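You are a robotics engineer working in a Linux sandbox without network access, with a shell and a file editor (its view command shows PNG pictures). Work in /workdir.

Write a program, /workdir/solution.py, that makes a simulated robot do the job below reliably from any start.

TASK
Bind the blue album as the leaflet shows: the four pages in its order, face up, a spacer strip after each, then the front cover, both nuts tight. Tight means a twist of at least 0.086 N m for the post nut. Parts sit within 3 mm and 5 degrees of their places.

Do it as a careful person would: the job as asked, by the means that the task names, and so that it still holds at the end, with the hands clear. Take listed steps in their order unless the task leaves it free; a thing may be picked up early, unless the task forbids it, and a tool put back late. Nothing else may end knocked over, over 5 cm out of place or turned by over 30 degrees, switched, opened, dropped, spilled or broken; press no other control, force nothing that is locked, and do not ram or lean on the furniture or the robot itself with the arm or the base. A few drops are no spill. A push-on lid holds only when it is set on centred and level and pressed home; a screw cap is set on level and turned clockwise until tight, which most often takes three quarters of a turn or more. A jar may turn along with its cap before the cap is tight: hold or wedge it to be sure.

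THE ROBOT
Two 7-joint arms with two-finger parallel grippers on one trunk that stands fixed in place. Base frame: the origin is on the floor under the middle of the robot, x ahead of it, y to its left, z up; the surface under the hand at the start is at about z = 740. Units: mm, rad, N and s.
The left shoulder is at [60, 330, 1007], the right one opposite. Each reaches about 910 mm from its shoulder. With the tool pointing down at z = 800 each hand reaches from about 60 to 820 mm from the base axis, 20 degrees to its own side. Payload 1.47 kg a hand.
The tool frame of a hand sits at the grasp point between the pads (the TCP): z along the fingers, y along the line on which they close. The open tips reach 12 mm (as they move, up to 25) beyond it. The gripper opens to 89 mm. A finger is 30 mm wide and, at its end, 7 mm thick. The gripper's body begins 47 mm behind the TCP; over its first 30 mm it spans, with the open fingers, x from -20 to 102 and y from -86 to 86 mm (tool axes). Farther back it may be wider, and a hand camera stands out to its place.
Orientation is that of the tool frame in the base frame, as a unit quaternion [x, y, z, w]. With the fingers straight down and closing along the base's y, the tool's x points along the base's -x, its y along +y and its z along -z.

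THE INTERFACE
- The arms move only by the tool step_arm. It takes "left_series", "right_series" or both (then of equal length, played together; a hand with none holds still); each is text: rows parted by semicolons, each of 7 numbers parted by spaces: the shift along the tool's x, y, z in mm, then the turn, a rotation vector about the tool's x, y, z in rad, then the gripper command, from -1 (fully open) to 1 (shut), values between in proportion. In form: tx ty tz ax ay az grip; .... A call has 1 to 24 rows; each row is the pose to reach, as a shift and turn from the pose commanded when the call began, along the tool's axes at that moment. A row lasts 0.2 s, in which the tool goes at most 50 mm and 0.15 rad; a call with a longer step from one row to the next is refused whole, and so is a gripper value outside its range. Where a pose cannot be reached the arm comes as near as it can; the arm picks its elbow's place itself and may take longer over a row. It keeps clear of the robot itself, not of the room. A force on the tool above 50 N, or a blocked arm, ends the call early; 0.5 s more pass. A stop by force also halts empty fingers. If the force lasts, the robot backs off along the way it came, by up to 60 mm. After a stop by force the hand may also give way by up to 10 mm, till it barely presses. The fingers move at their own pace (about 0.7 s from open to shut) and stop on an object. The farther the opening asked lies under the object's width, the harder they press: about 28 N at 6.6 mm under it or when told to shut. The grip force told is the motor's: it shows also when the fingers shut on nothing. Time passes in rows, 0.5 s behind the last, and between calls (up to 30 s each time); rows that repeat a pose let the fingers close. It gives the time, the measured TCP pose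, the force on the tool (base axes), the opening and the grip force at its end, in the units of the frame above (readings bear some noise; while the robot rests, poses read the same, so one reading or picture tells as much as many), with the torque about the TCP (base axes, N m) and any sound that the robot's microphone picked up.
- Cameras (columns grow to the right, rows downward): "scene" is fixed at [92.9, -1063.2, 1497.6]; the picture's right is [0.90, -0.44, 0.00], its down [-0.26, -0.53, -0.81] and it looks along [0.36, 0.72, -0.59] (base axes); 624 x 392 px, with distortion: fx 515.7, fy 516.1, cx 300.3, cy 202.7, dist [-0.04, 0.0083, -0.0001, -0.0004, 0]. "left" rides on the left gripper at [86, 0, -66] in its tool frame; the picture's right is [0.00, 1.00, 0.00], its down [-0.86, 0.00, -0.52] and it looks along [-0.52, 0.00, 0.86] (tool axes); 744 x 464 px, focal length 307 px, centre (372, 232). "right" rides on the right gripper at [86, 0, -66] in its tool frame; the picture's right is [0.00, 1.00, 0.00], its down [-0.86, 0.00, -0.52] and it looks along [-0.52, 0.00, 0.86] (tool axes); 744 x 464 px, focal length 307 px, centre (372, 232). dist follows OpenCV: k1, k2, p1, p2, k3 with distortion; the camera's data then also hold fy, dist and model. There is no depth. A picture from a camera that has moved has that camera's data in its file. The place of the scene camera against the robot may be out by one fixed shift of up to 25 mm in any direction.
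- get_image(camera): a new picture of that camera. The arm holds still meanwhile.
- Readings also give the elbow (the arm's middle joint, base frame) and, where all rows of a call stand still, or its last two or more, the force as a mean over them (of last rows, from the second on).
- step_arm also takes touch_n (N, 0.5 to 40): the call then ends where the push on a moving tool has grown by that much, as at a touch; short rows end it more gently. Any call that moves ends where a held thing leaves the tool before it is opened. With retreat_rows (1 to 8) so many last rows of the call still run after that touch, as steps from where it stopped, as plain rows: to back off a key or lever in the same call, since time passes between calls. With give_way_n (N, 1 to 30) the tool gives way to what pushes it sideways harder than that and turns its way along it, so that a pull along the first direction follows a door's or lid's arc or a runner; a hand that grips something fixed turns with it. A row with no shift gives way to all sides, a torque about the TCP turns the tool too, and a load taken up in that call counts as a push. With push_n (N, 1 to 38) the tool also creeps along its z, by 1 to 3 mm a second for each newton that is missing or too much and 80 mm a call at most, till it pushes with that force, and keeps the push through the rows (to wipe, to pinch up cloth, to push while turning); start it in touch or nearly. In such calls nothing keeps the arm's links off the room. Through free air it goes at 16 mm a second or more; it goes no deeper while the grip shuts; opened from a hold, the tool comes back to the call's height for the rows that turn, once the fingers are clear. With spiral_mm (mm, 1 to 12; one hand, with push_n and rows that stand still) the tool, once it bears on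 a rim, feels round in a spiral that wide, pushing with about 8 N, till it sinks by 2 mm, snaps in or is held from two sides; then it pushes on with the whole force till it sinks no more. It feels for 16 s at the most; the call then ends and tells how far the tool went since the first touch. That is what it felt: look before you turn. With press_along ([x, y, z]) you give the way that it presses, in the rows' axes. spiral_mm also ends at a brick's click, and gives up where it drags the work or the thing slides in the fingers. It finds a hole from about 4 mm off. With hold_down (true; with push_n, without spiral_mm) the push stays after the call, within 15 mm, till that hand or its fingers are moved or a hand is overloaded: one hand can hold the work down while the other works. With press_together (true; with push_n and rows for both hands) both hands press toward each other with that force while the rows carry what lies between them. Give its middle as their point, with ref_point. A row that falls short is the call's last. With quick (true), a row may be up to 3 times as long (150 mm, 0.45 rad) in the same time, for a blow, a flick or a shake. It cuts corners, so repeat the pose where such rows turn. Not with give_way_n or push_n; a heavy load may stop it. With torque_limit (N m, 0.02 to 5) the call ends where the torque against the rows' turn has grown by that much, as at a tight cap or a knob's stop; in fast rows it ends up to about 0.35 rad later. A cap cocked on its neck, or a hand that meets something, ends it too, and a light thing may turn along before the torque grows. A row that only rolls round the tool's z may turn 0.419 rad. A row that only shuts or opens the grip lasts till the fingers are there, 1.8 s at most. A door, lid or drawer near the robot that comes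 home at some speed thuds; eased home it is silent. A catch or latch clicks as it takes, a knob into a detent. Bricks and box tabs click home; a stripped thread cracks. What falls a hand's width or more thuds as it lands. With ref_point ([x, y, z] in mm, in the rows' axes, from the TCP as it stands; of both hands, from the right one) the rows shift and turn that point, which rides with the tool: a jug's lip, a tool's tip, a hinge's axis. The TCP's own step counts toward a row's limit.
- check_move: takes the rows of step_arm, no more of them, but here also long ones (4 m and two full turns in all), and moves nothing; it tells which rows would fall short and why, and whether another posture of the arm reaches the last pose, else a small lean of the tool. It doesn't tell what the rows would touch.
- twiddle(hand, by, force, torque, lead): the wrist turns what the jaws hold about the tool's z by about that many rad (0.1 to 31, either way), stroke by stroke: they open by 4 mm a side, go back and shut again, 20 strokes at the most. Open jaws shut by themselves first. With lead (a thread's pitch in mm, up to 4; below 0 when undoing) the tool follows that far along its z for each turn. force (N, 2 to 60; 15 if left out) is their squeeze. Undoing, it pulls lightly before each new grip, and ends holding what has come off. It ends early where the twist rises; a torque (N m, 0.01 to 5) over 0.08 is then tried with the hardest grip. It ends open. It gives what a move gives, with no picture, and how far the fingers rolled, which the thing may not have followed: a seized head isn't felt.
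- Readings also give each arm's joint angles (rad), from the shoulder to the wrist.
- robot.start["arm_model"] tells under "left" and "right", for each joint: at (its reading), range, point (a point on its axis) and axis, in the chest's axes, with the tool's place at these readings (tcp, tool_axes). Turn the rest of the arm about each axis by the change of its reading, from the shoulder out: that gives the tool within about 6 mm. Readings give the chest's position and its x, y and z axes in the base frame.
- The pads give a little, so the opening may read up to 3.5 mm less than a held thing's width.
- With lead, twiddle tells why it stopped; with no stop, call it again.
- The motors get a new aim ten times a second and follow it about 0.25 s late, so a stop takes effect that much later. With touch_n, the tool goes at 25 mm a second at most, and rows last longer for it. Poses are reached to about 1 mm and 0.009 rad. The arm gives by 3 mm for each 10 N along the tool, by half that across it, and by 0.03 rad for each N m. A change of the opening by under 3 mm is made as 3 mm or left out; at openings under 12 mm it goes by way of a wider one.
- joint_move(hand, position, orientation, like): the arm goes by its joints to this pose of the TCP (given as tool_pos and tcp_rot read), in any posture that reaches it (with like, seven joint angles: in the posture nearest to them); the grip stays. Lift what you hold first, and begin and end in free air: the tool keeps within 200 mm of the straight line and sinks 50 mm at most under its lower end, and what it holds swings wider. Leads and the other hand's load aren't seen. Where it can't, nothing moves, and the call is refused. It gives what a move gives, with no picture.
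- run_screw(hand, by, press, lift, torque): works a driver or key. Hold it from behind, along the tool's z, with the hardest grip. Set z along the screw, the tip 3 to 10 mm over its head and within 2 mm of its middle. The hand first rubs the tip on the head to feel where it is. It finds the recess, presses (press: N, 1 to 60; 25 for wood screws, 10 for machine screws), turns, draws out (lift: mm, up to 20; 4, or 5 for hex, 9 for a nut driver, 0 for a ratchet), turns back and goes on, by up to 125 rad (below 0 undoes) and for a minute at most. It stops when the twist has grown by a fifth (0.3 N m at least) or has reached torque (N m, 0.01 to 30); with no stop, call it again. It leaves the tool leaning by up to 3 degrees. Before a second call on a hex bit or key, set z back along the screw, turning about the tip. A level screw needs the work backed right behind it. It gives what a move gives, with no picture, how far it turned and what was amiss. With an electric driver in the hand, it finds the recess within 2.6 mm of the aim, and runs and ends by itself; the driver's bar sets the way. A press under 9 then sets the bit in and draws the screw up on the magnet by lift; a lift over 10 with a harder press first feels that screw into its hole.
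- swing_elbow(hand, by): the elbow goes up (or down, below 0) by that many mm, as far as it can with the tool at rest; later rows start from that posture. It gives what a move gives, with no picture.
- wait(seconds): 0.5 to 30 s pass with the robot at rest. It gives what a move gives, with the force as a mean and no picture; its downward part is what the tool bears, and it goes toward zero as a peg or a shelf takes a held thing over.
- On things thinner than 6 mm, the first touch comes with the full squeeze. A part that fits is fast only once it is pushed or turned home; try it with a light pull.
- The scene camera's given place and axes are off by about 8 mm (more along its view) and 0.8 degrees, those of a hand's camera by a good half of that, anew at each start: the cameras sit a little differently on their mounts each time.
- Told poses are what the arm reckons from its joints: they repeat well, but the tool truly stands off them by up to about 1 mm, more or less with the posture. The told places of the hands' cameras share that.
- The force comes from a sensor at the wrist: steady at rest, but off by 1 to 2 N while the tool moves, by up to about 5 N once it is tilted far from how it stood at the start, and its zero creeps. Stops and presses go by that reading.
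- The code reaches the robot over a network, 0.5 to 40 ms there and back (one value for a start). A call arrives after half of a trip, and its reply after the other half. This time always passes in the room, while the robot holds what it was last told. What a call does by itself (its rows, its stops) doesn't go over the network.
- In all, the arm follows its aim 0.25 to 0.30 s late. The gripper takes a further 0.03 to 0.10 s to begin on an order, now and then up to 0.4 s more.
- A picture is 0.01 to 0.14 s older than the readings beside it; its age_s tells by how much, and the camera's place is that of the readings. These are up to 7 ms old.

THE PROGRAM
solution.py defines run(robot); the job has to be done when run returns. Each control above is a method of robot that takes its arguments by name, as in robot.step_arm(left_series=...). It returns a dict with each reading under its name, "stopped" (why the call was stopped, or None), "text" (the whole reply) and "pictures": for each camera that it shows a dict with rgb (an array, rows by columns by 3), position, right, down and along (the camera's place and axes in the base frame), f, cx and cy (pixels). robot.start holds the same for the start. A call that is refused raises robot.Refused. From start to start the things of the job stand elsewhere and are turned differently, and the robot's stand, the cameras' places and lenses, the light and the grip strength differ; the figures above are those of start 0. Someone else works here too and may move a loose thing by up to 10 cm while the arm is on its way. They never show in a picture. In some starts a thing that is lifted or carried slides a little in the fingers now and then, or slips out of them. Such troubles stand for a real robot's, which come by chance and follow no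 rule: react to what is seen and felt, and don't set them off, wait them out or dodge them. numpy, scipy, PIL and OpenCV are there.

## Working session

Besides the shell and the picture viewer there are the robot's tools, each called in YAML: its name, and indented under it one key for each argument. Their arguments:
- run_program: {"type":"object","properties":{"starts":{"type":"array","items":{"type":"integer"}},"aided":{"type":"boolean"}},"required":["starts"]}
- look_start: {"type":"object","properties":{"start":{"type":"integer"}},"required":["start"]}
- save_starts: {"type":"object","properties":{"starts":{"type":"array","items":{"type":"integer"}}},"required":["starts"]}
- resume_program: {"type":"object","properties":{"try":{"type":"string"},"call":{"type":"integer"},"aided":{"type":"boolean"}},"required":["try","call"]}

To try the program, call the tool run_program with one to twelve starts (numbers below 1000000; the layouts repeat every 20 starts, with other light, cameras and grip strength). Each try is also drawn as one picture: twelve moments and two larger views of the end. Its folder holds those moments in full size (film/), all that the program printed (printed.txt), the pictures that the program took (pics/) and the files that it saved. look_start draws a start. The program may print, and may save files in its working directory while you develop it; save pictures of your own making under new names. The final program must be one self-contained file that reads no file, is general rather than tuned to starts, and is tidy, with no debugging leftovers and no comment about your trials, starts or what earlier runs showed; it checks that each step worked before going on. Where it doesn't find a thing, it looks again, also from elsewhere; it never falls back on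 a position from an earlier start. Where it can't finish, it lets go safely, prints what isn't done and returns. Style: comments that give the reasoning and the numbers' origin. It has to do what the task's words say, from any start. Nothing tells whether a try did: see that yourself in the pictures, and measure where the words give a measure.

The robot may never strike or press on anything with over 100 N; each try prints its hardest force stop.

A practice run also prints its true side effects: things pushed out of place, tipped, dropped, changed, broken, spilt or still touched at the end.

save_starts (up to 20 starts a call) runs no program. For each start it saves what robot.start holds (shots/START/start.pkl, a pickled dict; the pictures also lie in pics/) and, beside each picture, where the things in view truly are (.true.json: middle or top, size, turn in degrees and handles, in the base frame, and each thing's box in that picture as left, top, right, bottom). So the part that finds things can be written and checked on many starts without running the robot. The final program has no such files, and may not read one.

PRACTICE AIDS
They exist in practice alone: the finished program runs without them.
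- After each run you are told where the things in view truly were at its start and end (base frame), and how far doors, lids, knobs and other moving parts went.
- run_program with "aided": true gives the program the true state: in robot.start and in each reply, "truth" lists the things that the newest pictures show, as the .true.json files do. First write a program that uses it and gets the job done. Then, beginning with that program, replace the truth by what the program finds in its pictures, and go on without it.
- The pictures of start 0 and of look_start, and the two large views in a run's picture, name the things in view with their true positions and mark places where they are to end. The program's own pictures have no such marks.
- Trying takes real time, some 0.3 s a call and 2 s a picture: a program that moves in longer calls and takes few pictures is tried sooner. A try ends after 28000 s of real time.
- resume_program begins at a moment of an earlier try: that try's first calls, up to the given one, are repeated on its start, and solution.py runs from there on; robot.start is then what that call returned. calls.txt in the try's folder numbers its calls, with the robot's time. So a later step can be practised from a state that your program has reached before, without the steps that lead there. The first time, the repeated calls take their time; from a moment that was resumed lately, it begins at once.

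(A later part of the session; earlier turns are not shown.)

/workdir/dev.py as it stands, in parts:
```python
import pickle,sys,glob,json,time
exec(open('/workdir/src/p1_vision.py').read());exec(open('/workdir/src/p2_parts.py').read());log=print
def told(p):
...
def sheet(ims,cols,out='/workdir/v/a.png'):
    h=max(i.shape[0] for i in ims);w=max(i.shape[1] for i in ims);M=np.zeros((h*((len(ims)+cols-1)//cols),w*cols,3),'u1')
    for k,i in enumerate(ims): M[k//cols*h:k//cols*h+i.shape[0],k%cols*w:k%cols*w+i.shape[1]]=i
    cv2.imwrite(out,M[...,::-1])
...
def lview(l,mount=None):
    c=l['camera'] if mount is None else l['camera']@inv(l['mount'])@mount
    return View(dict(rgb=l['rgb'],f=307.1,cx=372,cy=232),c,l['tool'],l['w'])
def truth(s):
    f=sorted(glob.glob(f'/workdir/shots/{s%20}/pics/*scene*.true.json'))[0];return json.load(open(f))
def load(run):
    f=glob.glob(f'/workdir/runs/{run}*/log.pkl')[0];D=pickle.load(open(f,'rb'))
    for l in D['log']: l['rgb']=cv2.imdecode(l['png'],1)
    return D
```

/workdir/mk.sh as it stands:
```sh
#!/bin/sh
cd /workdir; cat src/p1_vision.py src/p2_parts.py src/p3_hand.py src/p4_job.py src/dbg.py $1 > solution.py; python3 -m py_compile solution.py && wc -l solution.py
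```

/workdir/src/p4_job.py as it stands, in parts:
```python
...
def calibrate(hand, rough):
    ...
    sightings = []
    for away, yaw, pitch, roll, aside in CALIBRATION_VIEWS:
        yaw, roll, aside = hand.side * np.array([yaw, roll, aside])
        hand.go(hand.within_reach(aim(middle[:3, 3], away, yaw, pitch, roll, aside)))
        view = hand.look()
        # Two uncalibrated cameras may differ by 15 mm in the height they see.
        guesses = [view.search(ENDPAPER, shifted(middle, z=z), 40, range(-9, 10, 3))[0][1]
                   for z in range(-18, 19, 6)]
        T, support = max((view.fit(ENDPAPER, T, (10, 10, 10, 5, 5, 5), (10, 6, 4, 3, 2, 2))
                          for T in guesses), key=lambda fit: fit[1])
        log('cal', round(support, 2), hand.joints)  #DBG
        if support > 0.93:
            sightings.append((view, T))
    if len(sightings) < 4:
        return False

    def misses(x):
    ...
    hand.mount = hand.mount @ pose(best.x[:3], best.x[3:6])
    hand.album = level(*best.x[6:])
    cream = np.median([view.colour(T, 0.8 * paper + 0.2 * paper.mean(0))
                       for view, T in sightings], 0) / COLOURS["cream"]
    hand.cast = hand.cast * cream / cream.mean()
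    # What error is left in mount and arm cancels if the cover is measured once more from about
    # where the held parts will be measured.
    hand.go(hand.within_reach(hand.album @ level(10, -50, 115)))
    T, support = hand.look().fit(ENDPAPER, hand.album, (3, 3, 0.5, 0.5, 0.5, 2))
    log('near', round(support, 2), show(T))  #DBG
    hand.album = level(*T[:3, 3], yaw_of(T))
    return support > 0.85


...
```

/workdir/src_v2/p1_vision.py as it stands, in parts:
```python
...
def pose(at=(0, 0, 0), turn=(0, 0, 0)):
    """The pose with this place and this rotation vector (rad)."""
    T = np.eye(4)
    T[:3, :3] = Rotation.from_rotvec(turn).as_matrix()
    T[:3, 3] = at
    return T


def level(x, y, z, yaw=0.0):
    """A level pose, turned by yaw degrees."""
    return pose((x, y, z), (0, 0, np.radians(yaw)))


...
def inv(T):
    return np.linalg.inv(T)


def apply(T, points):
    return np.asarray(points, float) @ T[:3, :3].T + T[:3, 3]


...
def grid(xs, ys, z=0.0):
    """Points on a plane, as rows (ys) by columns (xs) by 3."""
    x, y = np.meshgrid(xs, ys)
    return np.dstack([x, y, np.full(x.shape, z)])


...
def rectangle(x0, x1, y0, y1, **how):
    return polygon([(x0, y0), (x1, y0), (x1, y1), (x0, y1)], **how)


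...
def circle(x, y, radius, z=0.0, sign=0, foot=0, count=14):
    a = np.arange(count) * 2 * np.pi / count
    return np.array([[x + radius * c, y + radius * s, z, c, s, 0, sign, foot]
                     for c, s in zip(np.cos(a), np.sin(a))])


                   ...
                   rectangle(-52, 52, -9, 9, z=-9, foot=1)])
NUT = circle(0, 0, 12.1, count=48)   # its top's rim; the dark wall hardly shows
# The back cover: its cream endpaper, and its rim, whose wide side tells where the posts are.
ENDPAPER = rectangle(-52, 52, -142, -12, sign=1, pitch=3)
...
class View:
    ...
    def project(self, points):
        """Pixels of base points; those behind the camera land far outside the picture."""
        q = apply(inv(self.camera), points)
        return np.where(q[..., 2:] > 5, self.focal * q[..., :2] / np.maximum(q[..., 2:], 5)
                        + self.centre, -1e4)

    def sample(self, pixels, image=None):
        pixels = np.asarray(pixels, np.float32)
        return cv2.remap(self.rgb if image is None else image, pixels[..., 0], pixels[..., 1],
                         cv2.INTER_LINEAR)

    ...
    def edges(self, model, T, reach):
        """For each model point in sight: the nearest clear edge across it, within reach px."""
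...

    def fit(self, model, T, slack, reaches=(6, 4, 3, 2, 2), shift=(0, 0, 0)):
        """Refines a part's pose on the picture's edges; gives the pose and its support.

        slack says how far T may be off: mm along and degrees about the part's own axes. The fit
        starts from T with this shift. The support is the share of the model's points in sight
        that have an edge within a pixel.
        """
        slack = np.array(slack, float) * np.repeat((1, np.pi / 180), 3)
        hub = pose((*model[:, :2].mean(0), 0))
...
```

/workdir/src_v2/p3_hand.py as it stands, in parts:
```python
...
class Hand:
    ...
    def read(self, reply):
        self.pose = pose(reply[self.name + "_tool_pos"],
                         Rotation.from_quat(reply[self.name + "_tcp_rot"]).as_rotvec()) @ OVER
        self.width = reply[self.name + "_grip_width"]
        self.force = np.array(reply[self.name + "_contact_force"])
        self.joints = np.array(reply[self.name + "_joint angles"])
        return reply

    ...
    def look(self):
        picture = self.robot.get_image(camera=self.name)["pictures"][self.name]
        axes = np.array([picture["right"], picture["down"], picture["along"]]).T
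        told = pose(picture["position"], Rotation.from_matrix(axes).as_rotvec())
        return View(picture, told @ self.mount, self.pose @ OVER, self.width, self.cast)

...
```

```bash
cd /workdir; grep -v EXTRA runs/020_start106/dbg.txt | awk '/365 p90/{f=1} f' | cut -c1-160 | head -40; cat > v2.py <<'E'
from dev import *
D=load(sys.argv[1]);ids=[int(a) for a in sys.argv[2].split(',')];p=np.array(eval(sys.argv[3]),float);r=int(sys.argv[4]) if len(sys.argv)>4 else 45
ims=[]
for i in ids:
    v=lview(D['log'][i]);c=v.project(p)
    im=cv2.getRectSubPix(v.rgb,(2*r,2*r),tuple(map(float,c)));im=cv2.resize(np.clip(im*1.3,0,255).astype('u1'),(300,300),interpolation=cv2.INTER_CUBIC)
    cv2.putText(im,str(i),(5,25),0,.8,(255,255,0),2);ims.append(im)
sheet(ims,4)
E
python3 v2.py 020_start106 92,93,94,95,96,97,98,99,100,103,105,107 494,142,761 30
```

```text
[365 p90 813s] NOTE chaos drop post nut 3 6 -32.60 -0.00 96.50 y0.00 t0.00
[370 p91 820s] confirm post nut 0.28 503.86 72.23 824.32 y0.00 t0.00 False
[370 p91 820s] FALLEN post nut [502.72  68.44 849.85]
[372 p92 821s] seen [('steel', '484.26 115.98 761.98 y0.00 t0.01')]
[372 p92 821s] cost (np.int64(0), 0, 0, np.float64(115.9803807673955), np.float64(30.01506279950462))
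[372 p92 821s] FETCH post nut right 484.26 115.98 761.98 y-30.00 t0.01 hold 0.00 0.00 9.50 y0.00 t0.00
[375 p93 827s] confirm post nut 1.0 483.99 118.16 761.74 y-30.00 t0.02 True
[382 p94 833s] confirm post nut 0.85 484.00 117.90 761.26 y-30.00 t0.04 True
[385 p94 837s] down -0.28 0.08 3.94 y0.20 t0.22 [-1.9  2.5  0.5]
[386 p94 838s] grip 24.5 1.59 -1.15 3.65 y0.09 t0.08 [-0.4 -0.1  0.1]
[389 p95 842s] in hand [0.62] 0.42 -2.85 11.97 y0.09 t0.06 was 1.59 -1.15 13.15 y0.09 t0.08
[396 p95 850s] work 0 3 2.7 -32.34 -0.66 73.27 y0.12 t0.20 [-0.6 -0.7  1.5]
[397 p95 851s] nut on 2.7 [-0.8 -0.2  0.4]
[398 p95 894s] STOP twiddle the grip shut on nothing
[398 p95 894s] twiddled 0.0 -1.17 0.50 18.64 y-130.47 t0.67
[402 p96 901s] confirm post nut 0.24 505.59 68.35 824.41 y0.00 t0.00 False
[402 p96 901s] FALLEN post nut [503.57  68.7  821.66]
[404 p97 903s] seen []
[404 p97 903s] seen [('steel', '582.82 68.99 799.95 y-0.00 t0.02')]
[406 p98 907s] seen []
[406 p98 907s] seen []
[408 p99 909s] seen []
[408 p99 909s] seen []
[408 p99 909s] cost (np.int64(4), 0, 0, np.float64(68.99357068193417), np.float64(0.015062851164259428))
[408 p99 909s] FETCH post nut right 582.82 68.99 799.95 y-0.00 t0.02 hold 0.00 0.00 9.50 y0.00 t0.00
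[410 p100 912s] confirm post nut 0.42 579.33 66.47 799.83 y0.00 t0.03 True
[412 p101 914s] seen []
[414 p101 925s] joint_move right 0 [-1.83  1.04  2.16  2.36 -0.8   1.55 -2.46]
[416 p102 927s] seen []
[419 p103 934s] seen []
[422 p104 942s] seen []
[425 p105 950s] seen []
[428 p106 958s] seen []
[431 p107 967s] seen []
[434 p108 976s] seen []
[437 p109 984s] seen []
[440 p110 993s] seen []
[443 p111 1000s] seen []
[446 p112 1008s] seen []
[449 p113 1017s] seen []
```

View /workdir/v/a.png

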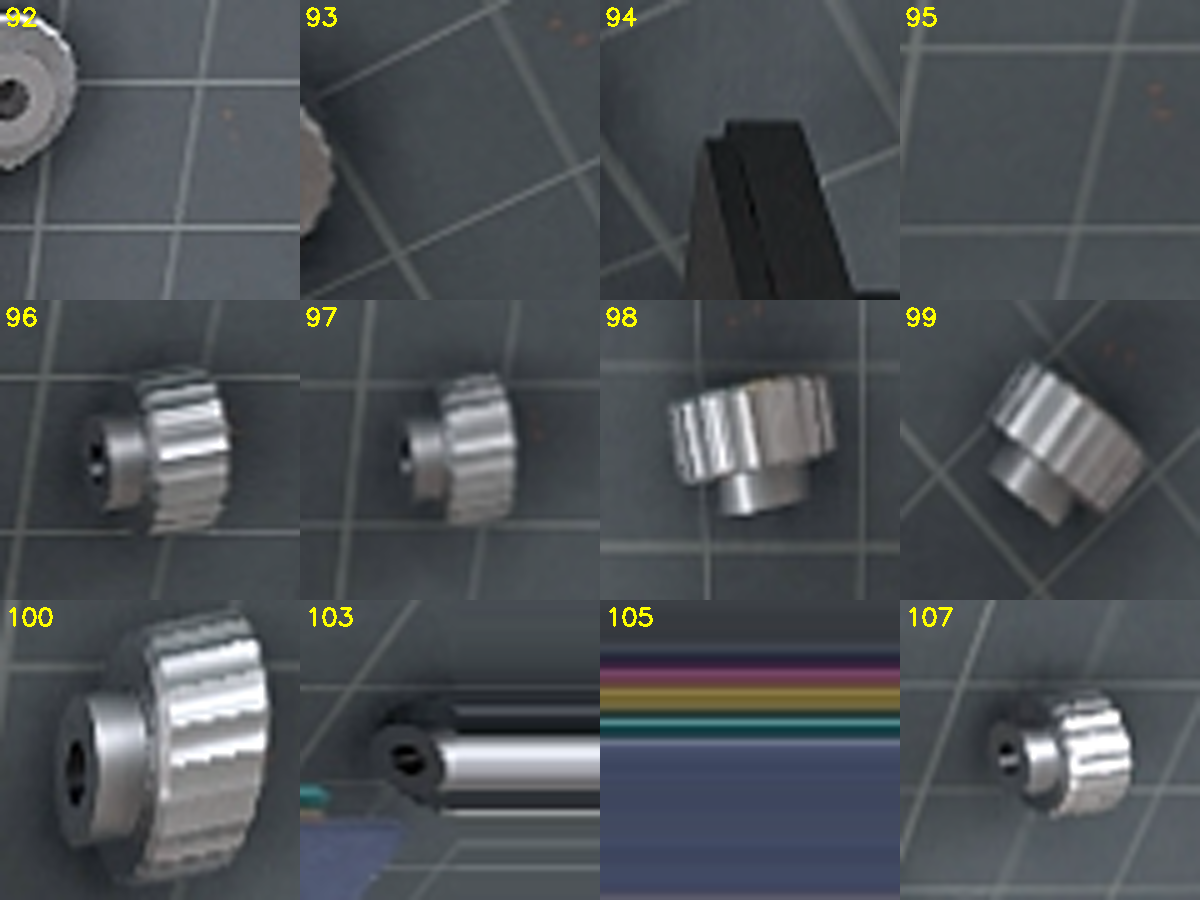

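```bash
cd /workdir; python3 - <<'E'
from dev import *
t=truth(0)
for o in (t if isinstance(t,list) else t.get('things',t)): print(json.dumps(o)[:260])
E
grep -h ' cost ' runs/019*/dbg.txt runs/018*/dbg.txt | sed 's/.*cost (//; s/np.int64//' | cut -d, -f1-3 | sort | uniq -c; grep -h leaflet runs/019*/dbg.txt | cut -c1-80; grep -v EXTRA runs/020_start104/dbg.txt | awk '/197 p51/{f=1} f' | cut -c1-160 | head -14
```

```text
{"name": "pink page", "centre": [435.0, -264.0, 755.0], "size": [154.0, 110.0, 12.0], "yaw": -88.0, "tilt": 0, "foot_top_z": [749.0, 761.0], "box": [248, 215, 324, 271]}
{"name": "spacer strip", "centre": [435.0, -395.0, 753.0], "size": [18.0, 104.0, 9.0], "yaw": -87.0, "tilt": 0, "foot_top_z": [749.0, 758.0], "box": [286, 266, 336, 292]}
{"name": "yellow page", "centre": [590.0, 166.0, 755.0], "size": [154.0, 110.0, 12.0], "yaw": -93.0, "tilt": 0, "foot_top_z": [749.0, 761.0], "box": [247, 123, 300, 155]}
{"name": "spacer strip", "centre": [435.0, 295.0, 753.0], "size": [18.0, 104.0, 9.0], "yaw": -92.0, "tilt": 0, "foot_top_z": [749.0, 758.0]}
{"name": "black page", "centre": [590.0, -264.0, 755.0], "size": [154.0, 110.0, 12.0], "yaw": -92.0, "tilt": 0, "foot_top_z": [749.0, 761.0], "box": [310, 198, 384, 249]}
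{"name": "spacer strip", "centre": [590.0, -395.0, 753.0], "size": [18.0, 104.0, 9.0], "yaw": -93.0, "tilt": 0, "foot_top_z": [749.0, 758.0], "box": [353, 247, 400, 267]}
{"name": "teal page", "centre": [435.0, 166.0, 755.0], "size": [154.0, 110.0, 12.0], "yaw": -87.0, "tilt": 0, "foot_top_z": [749.0, 761.0], "box": [203, 133, 251, 168]}
{"name": "spacer strip", "centre": [590.0, 295.0, 753.0], "size": [18.0, 104.0, 9.0], "yaw": -88.0, "tilt": 0, "foot_top_z": [749.0, 758.0], "box": [240, 113, 273, 125]}
{"name": "front cover", "centre": [422.0, -50.0, 755.0], "size": [160.0, 116.0, 13.0], "yaw": -92.0, "tilt": 0, "foot_top_z": [749.0, 762.0], "box": [213, 170, 278, 215]}
{"name": "post nut", "centre": [498.0, -163.0, 757.0], "size": [24.0, 23.0, 16.0], "yaw": -90.0, "tilt": 0, "foot_top_z": [749.0, 765.0], "box": [286, 201, 297, 211]}
{"name": "post nut", "centre": [498.0, 63.0, 757.0], "size": [24.0, 23.0, 16.0], "yaw": -90.0, "tilt": 0, "foot_top_z": [749.0, 765.0], "box": [252, 156, 261, 165]}
{"name": "album leaflet", "centre": [793.0, -128.0, 873.0], "size": [420.0, 193.0, 265.0], "yaw": -92.0, "tilt": 0, "foot_top_z": [740.0, 1005.0], "box": [321, 49, 477, 231]}
{"name": "back cover", "centre": [585.0, -50.0, 781.0], "size": [160.0, 116.0, 64.0], "yaw": -90.0, "tilt": 0, "foot_top_z": [749.0, 813.0], "box": [272, 140, 338, 197]}
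{"name": "grey project board", "centre": [510.0, -50.0, 747.0], "size": [780.0, 330.0, 15.0], "yaw": -90.0, "tilt": 0, "foot_top_z": [740.0, 755.0], "box": [191, 109, 422, 313]}
    137 (0), 0, 0
      2 (0), 0, 14
      2 (0), 0, 7
[22 p8 35s] leaflet 0.7 697.84 52.39 740.50 y-77.50 t60.00 [[0.52, 0.04, 0.0, 0.
[22 p8 35s] leaflet 0.71 644.67 177.47 740.84 y-82.50 t60.00 [[0.48, 0.05, 0.0, 
[22 p8 38s] leaflet 0.7 685.90 59.36 740.20 y-97.50 t60.00 [[0.48, 0.04, 0.0, 0.
[22 p8 35s] leaflet 0.7 694.46 -77.21 740.66 y-90.00 t60.00 [[0.48, 0.05, 0.0, 0
[22 p8 35s] leaflet 0.68 713.72 69.96 740.66 y-85.00 t60.00 [[0.47, 0.04, 0.01, 
[22 p8 34s] leaflet 0.7 620.34 -71.46 740.65 y-82.50 t60.00 [[0.5, 0.05, 0.0, 0.
[22 p8 35s] leaflet 0.71 757.97 17.74 740.68 y-100.00 t60.00 [[0.49, 0.04, 0.0, 
[22 p8 36s] leaflet 0.73 809.45 154.57 741.30 y-100.00 t60.00 [[0.46, 0.04, 0.0,
[22 p8 36s] leaflet 0.69 651.89 -38.12 740.41 y-87.50 t60.00 [[0.49, 0.05, 0.0, 
[22 p8 36s] leaflet 0.71 750.34 -46.73 742.41 y-100.00 t60.00 [[0.49, 0.04, 0.0,
[197 p51 372s] NOTE chaos drop spacer strip 7 16 -69.17 127.85 94.11 y-0.91 t0.08
[202 p52 380s] confirm spacer strip 0.47 634.64 118.48 789.67 y-0.10 t0.01 False
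[204 p53 383s] confirm spacer strip 0.42 634.39 117.07 787.45 y-1.33 t0.32 False
[204 p53 383s] FALLEN spacer strip [634.71 118.42 842.5 ]
[206 p54 386s] seen []
[206 p54 386s] seen []
[208 p55 404s] seen []
[208 p55 404s] seen [('wood', '584.37 204.51 828.06 y169.95 t16.41'), ('wood', '567.68 210.44 821.35 y5.85 t16.14')]
[210 p56 421s] seen []
[210 p56 421s] seen []
[210 p56 421s] cost (np.int64(0), 0, 0, np.float64(-204.51286305867492), np.float64(10.070672025211877))
[210 p56 421s] FETCH spacer strip left 584.37 204.51 828.06 y-10.05 t16.41 hold 0.00 0.00 16.50 y0.00 t0.00
[212 p57 438s] confirm spacer strip 0.34 588.52 205.14 827.82 y-4.10 t15.75 False
[214 p58 440s] seen [('teal', '480.75 332.72 752.44 y3.04 t0.33'), ('blue', '473.42 117.68 754.68 y-2.21 t0.75'), ('steel', '547.15 163.21 765.73 y0.00 t0.01'),
```

```bash
cd /workdir; cat > v3.py <<'E'
from dev import *
D=load('020_start105');A=D['hands']['left'][2]
ims=[]
for i,z in ((5,0),(5,6),(12,0),(12,6)):
    l=D['log'][i];v=lview(l,D['hands'][l['arm']][0]);A=D['hands'][l['arm']][2]
    g=grid(np.arange(-100,100,.4),np.arange(-180,50,.4),z)
    im=np.clip(v.sample(v.project(apply(A,g)))*1.2,0,255).astype('u1')
    for x in range(-100,100,10): cv2.line(im,(int((x+100)/.4),0),(int((x+100)/.4),8+8*(x%50==0)),(255,0,0))
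    for y in range(-180,50,10): cv2.line(im,(0,int((y+180)/.4)),(8+8*(y%50==0),int((y+180)/.4)),(255,0,0))
    ims.append(im)
sheet(ims[:2]+ims[2:3],3)
E
python3 v3.py
```

```text
(no output)
```

View /workdir/v/a.png

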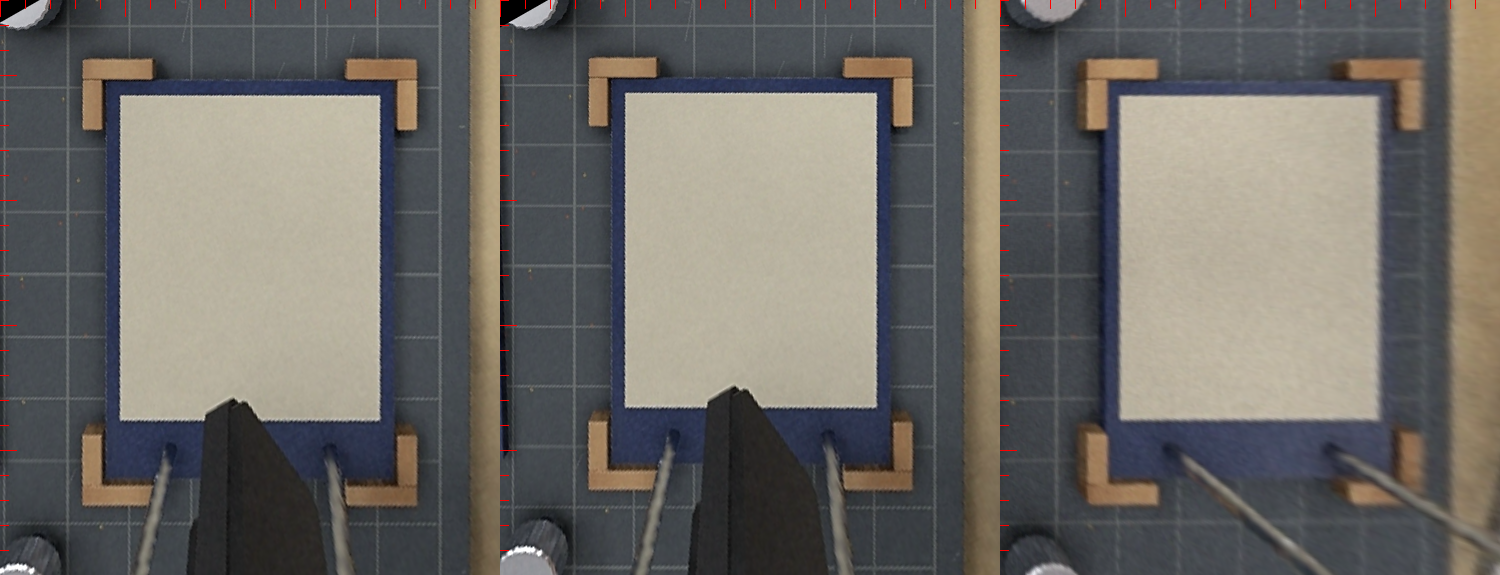

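```bash
cd /workdir; cp -r src src_v3; python3 - <<'E'
p='src/p1_vision.py';s=open(p).read()
def rep(a,b):
    global s
    assert s.count(a)==1,(s.count(a),a)
    s=s.replace(a,b)
rep('''NUT = circle(0, 0, 12.1, count=48)   # its top's rim; the dark wall hardly shows
''','''STRIP_EDGE = np.vstack([rectangle(-52, 52, -4.5, 4.5, pitch=2.5),
                        rectangle(-52, 52, -4.5, 4.5, z=-18, foot=1)])
# Of a nut, what faces up shines, and the rest hardly shows. Upright that is its top; upside
# down its head's underside, hub and bore; on its side the walls of head (toward -x) and hub.
NUT = circle(0, 0, 12.1, count=48)
NUT_BELOW = np.vstack([circle(0, 0, 11.8, count=32), circle(0, 0, 2.8, z=6, sign=-1)])
NUT_SIDE = np.array([[x, radius * np.sin(a), radius * np.cos(a), np.sign(x), 0, 0, 1, 0] for x, radius, span in
                     ((-5, 12, 1), (11, 7, 0.9)) for a in np.linspace(-span, span, 14)])
''')
i=s.index("    def fit(self, model")
s=s[:i].rstrip()+'''


def fit(views, model, T, slack, reaches=(6, 4, 3, 2, 2), shift=(0, 0, 0)):
    """Refines a part's pose on the edges in one or more views; gives the pose and its support.

    slack says how far T may be off: mm along and degrees about the part's own axes. The fit
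    starts from T with this shift. The support is the share of the model's points in sight that
    have an edge within a pixel; in the two best views, as the part may be hidden in others.
    """
    slack = np.array(slack, float) * np.repeat((1, np.pi / 180), 3)
    hub = pose((*model[:, :2].mean(0), 0))
    change = np.append(shift, np.zeros(3))

    def moved(step):
        return T @ hub @ pose(step[:3], step[3:]) @ inv(hub)

    def miss(step):
        at = moved(step)
        return np.concatenate([((view.project(apply(at, points[:, :3])) - pixels) * across).sum(1)
                               - offset for view, points, pixels, across, offset, _ in sights])

    for reach in reaches:
        sights = [(view, *view.edges(model, moved(change), reach)) for view in views]
        sights = [sight for sight in sights if len(sight[1]) >= 0.25 * len(model)]
        if len(sights) < min(2, len(views)):
            return T, 0.0
        trust = np.concatenate([sight[-1] for sight in sights])
        for _ in range(4):
            error = miss(change)
            slopes = np.array([miss(change + 1e-3 * e) - error for e in np.eye(6)]).T / 1e-3
            weight = trust / (1 + (error / (0.25 * reach)) ** 2) ** 2
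            change = change - np.linalg.solve(
                slopes.T @ (weight[:, None] * slopes) + np.diag(slack ** -2),
                slopes.T @ (weight * error) + change / slack ** 2)
    hits = np.split(trust * (np.abs(miss(change)) < 1),
                    np.cumsum([len(sight[1]) for sight in sights])[:-1])
    return moved(change), float(np.mean(sorted(map(np.mean, hits))[-2:]))
'''
open(p,'w').write(s)
import re
for p in ('src/p2_parts.py','src/p4_job.py'):
    s=open(p).read()
    s=s.replace('view.fit(','fit([view], ').replace('hand.look().fit(','fit([hand.look()], ')
    open(p,'w').write(s)
E
cat > v4.py <<'E'
from dev import *
# rectified crops of the nut in side / inverted poses, to measure it
def crop(run,i,T,r=22):
    v=lview(load(run)['log'][i]);g=grid(np.arange(-r,r,.125),np.arange(-r,r,.125))
    im=np.clip(v.sample(v.project(apply(T,g)))*1.2,0,255).astype('u1')
    for k in range(-20,21,2):
        a=int((k+r)*8);cv2.line(im,(a,0),(a,6+8*(k%10==0)),(255,0,0));cv2.line(im,(0,a),(6+8*(k%10==0),a),(255,0,0))
    return im
sheet([crop('020_start106',100,level(494,142,770)),crop('020_start106',98,level(494,142,770)),crop('020_start106',97,level(494,142,770)),crop('020_start106',99,level(494,142,770)),
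 crop('020_start106',93,level(484,118,760)),crop('020_start106',93,level(484,118,765)),crop('020_start105',77,level(495,208,760)),crop('020_start105',77,level(495,208,765))],4)
E
python3 v4.py
```

```text
(no output)
```

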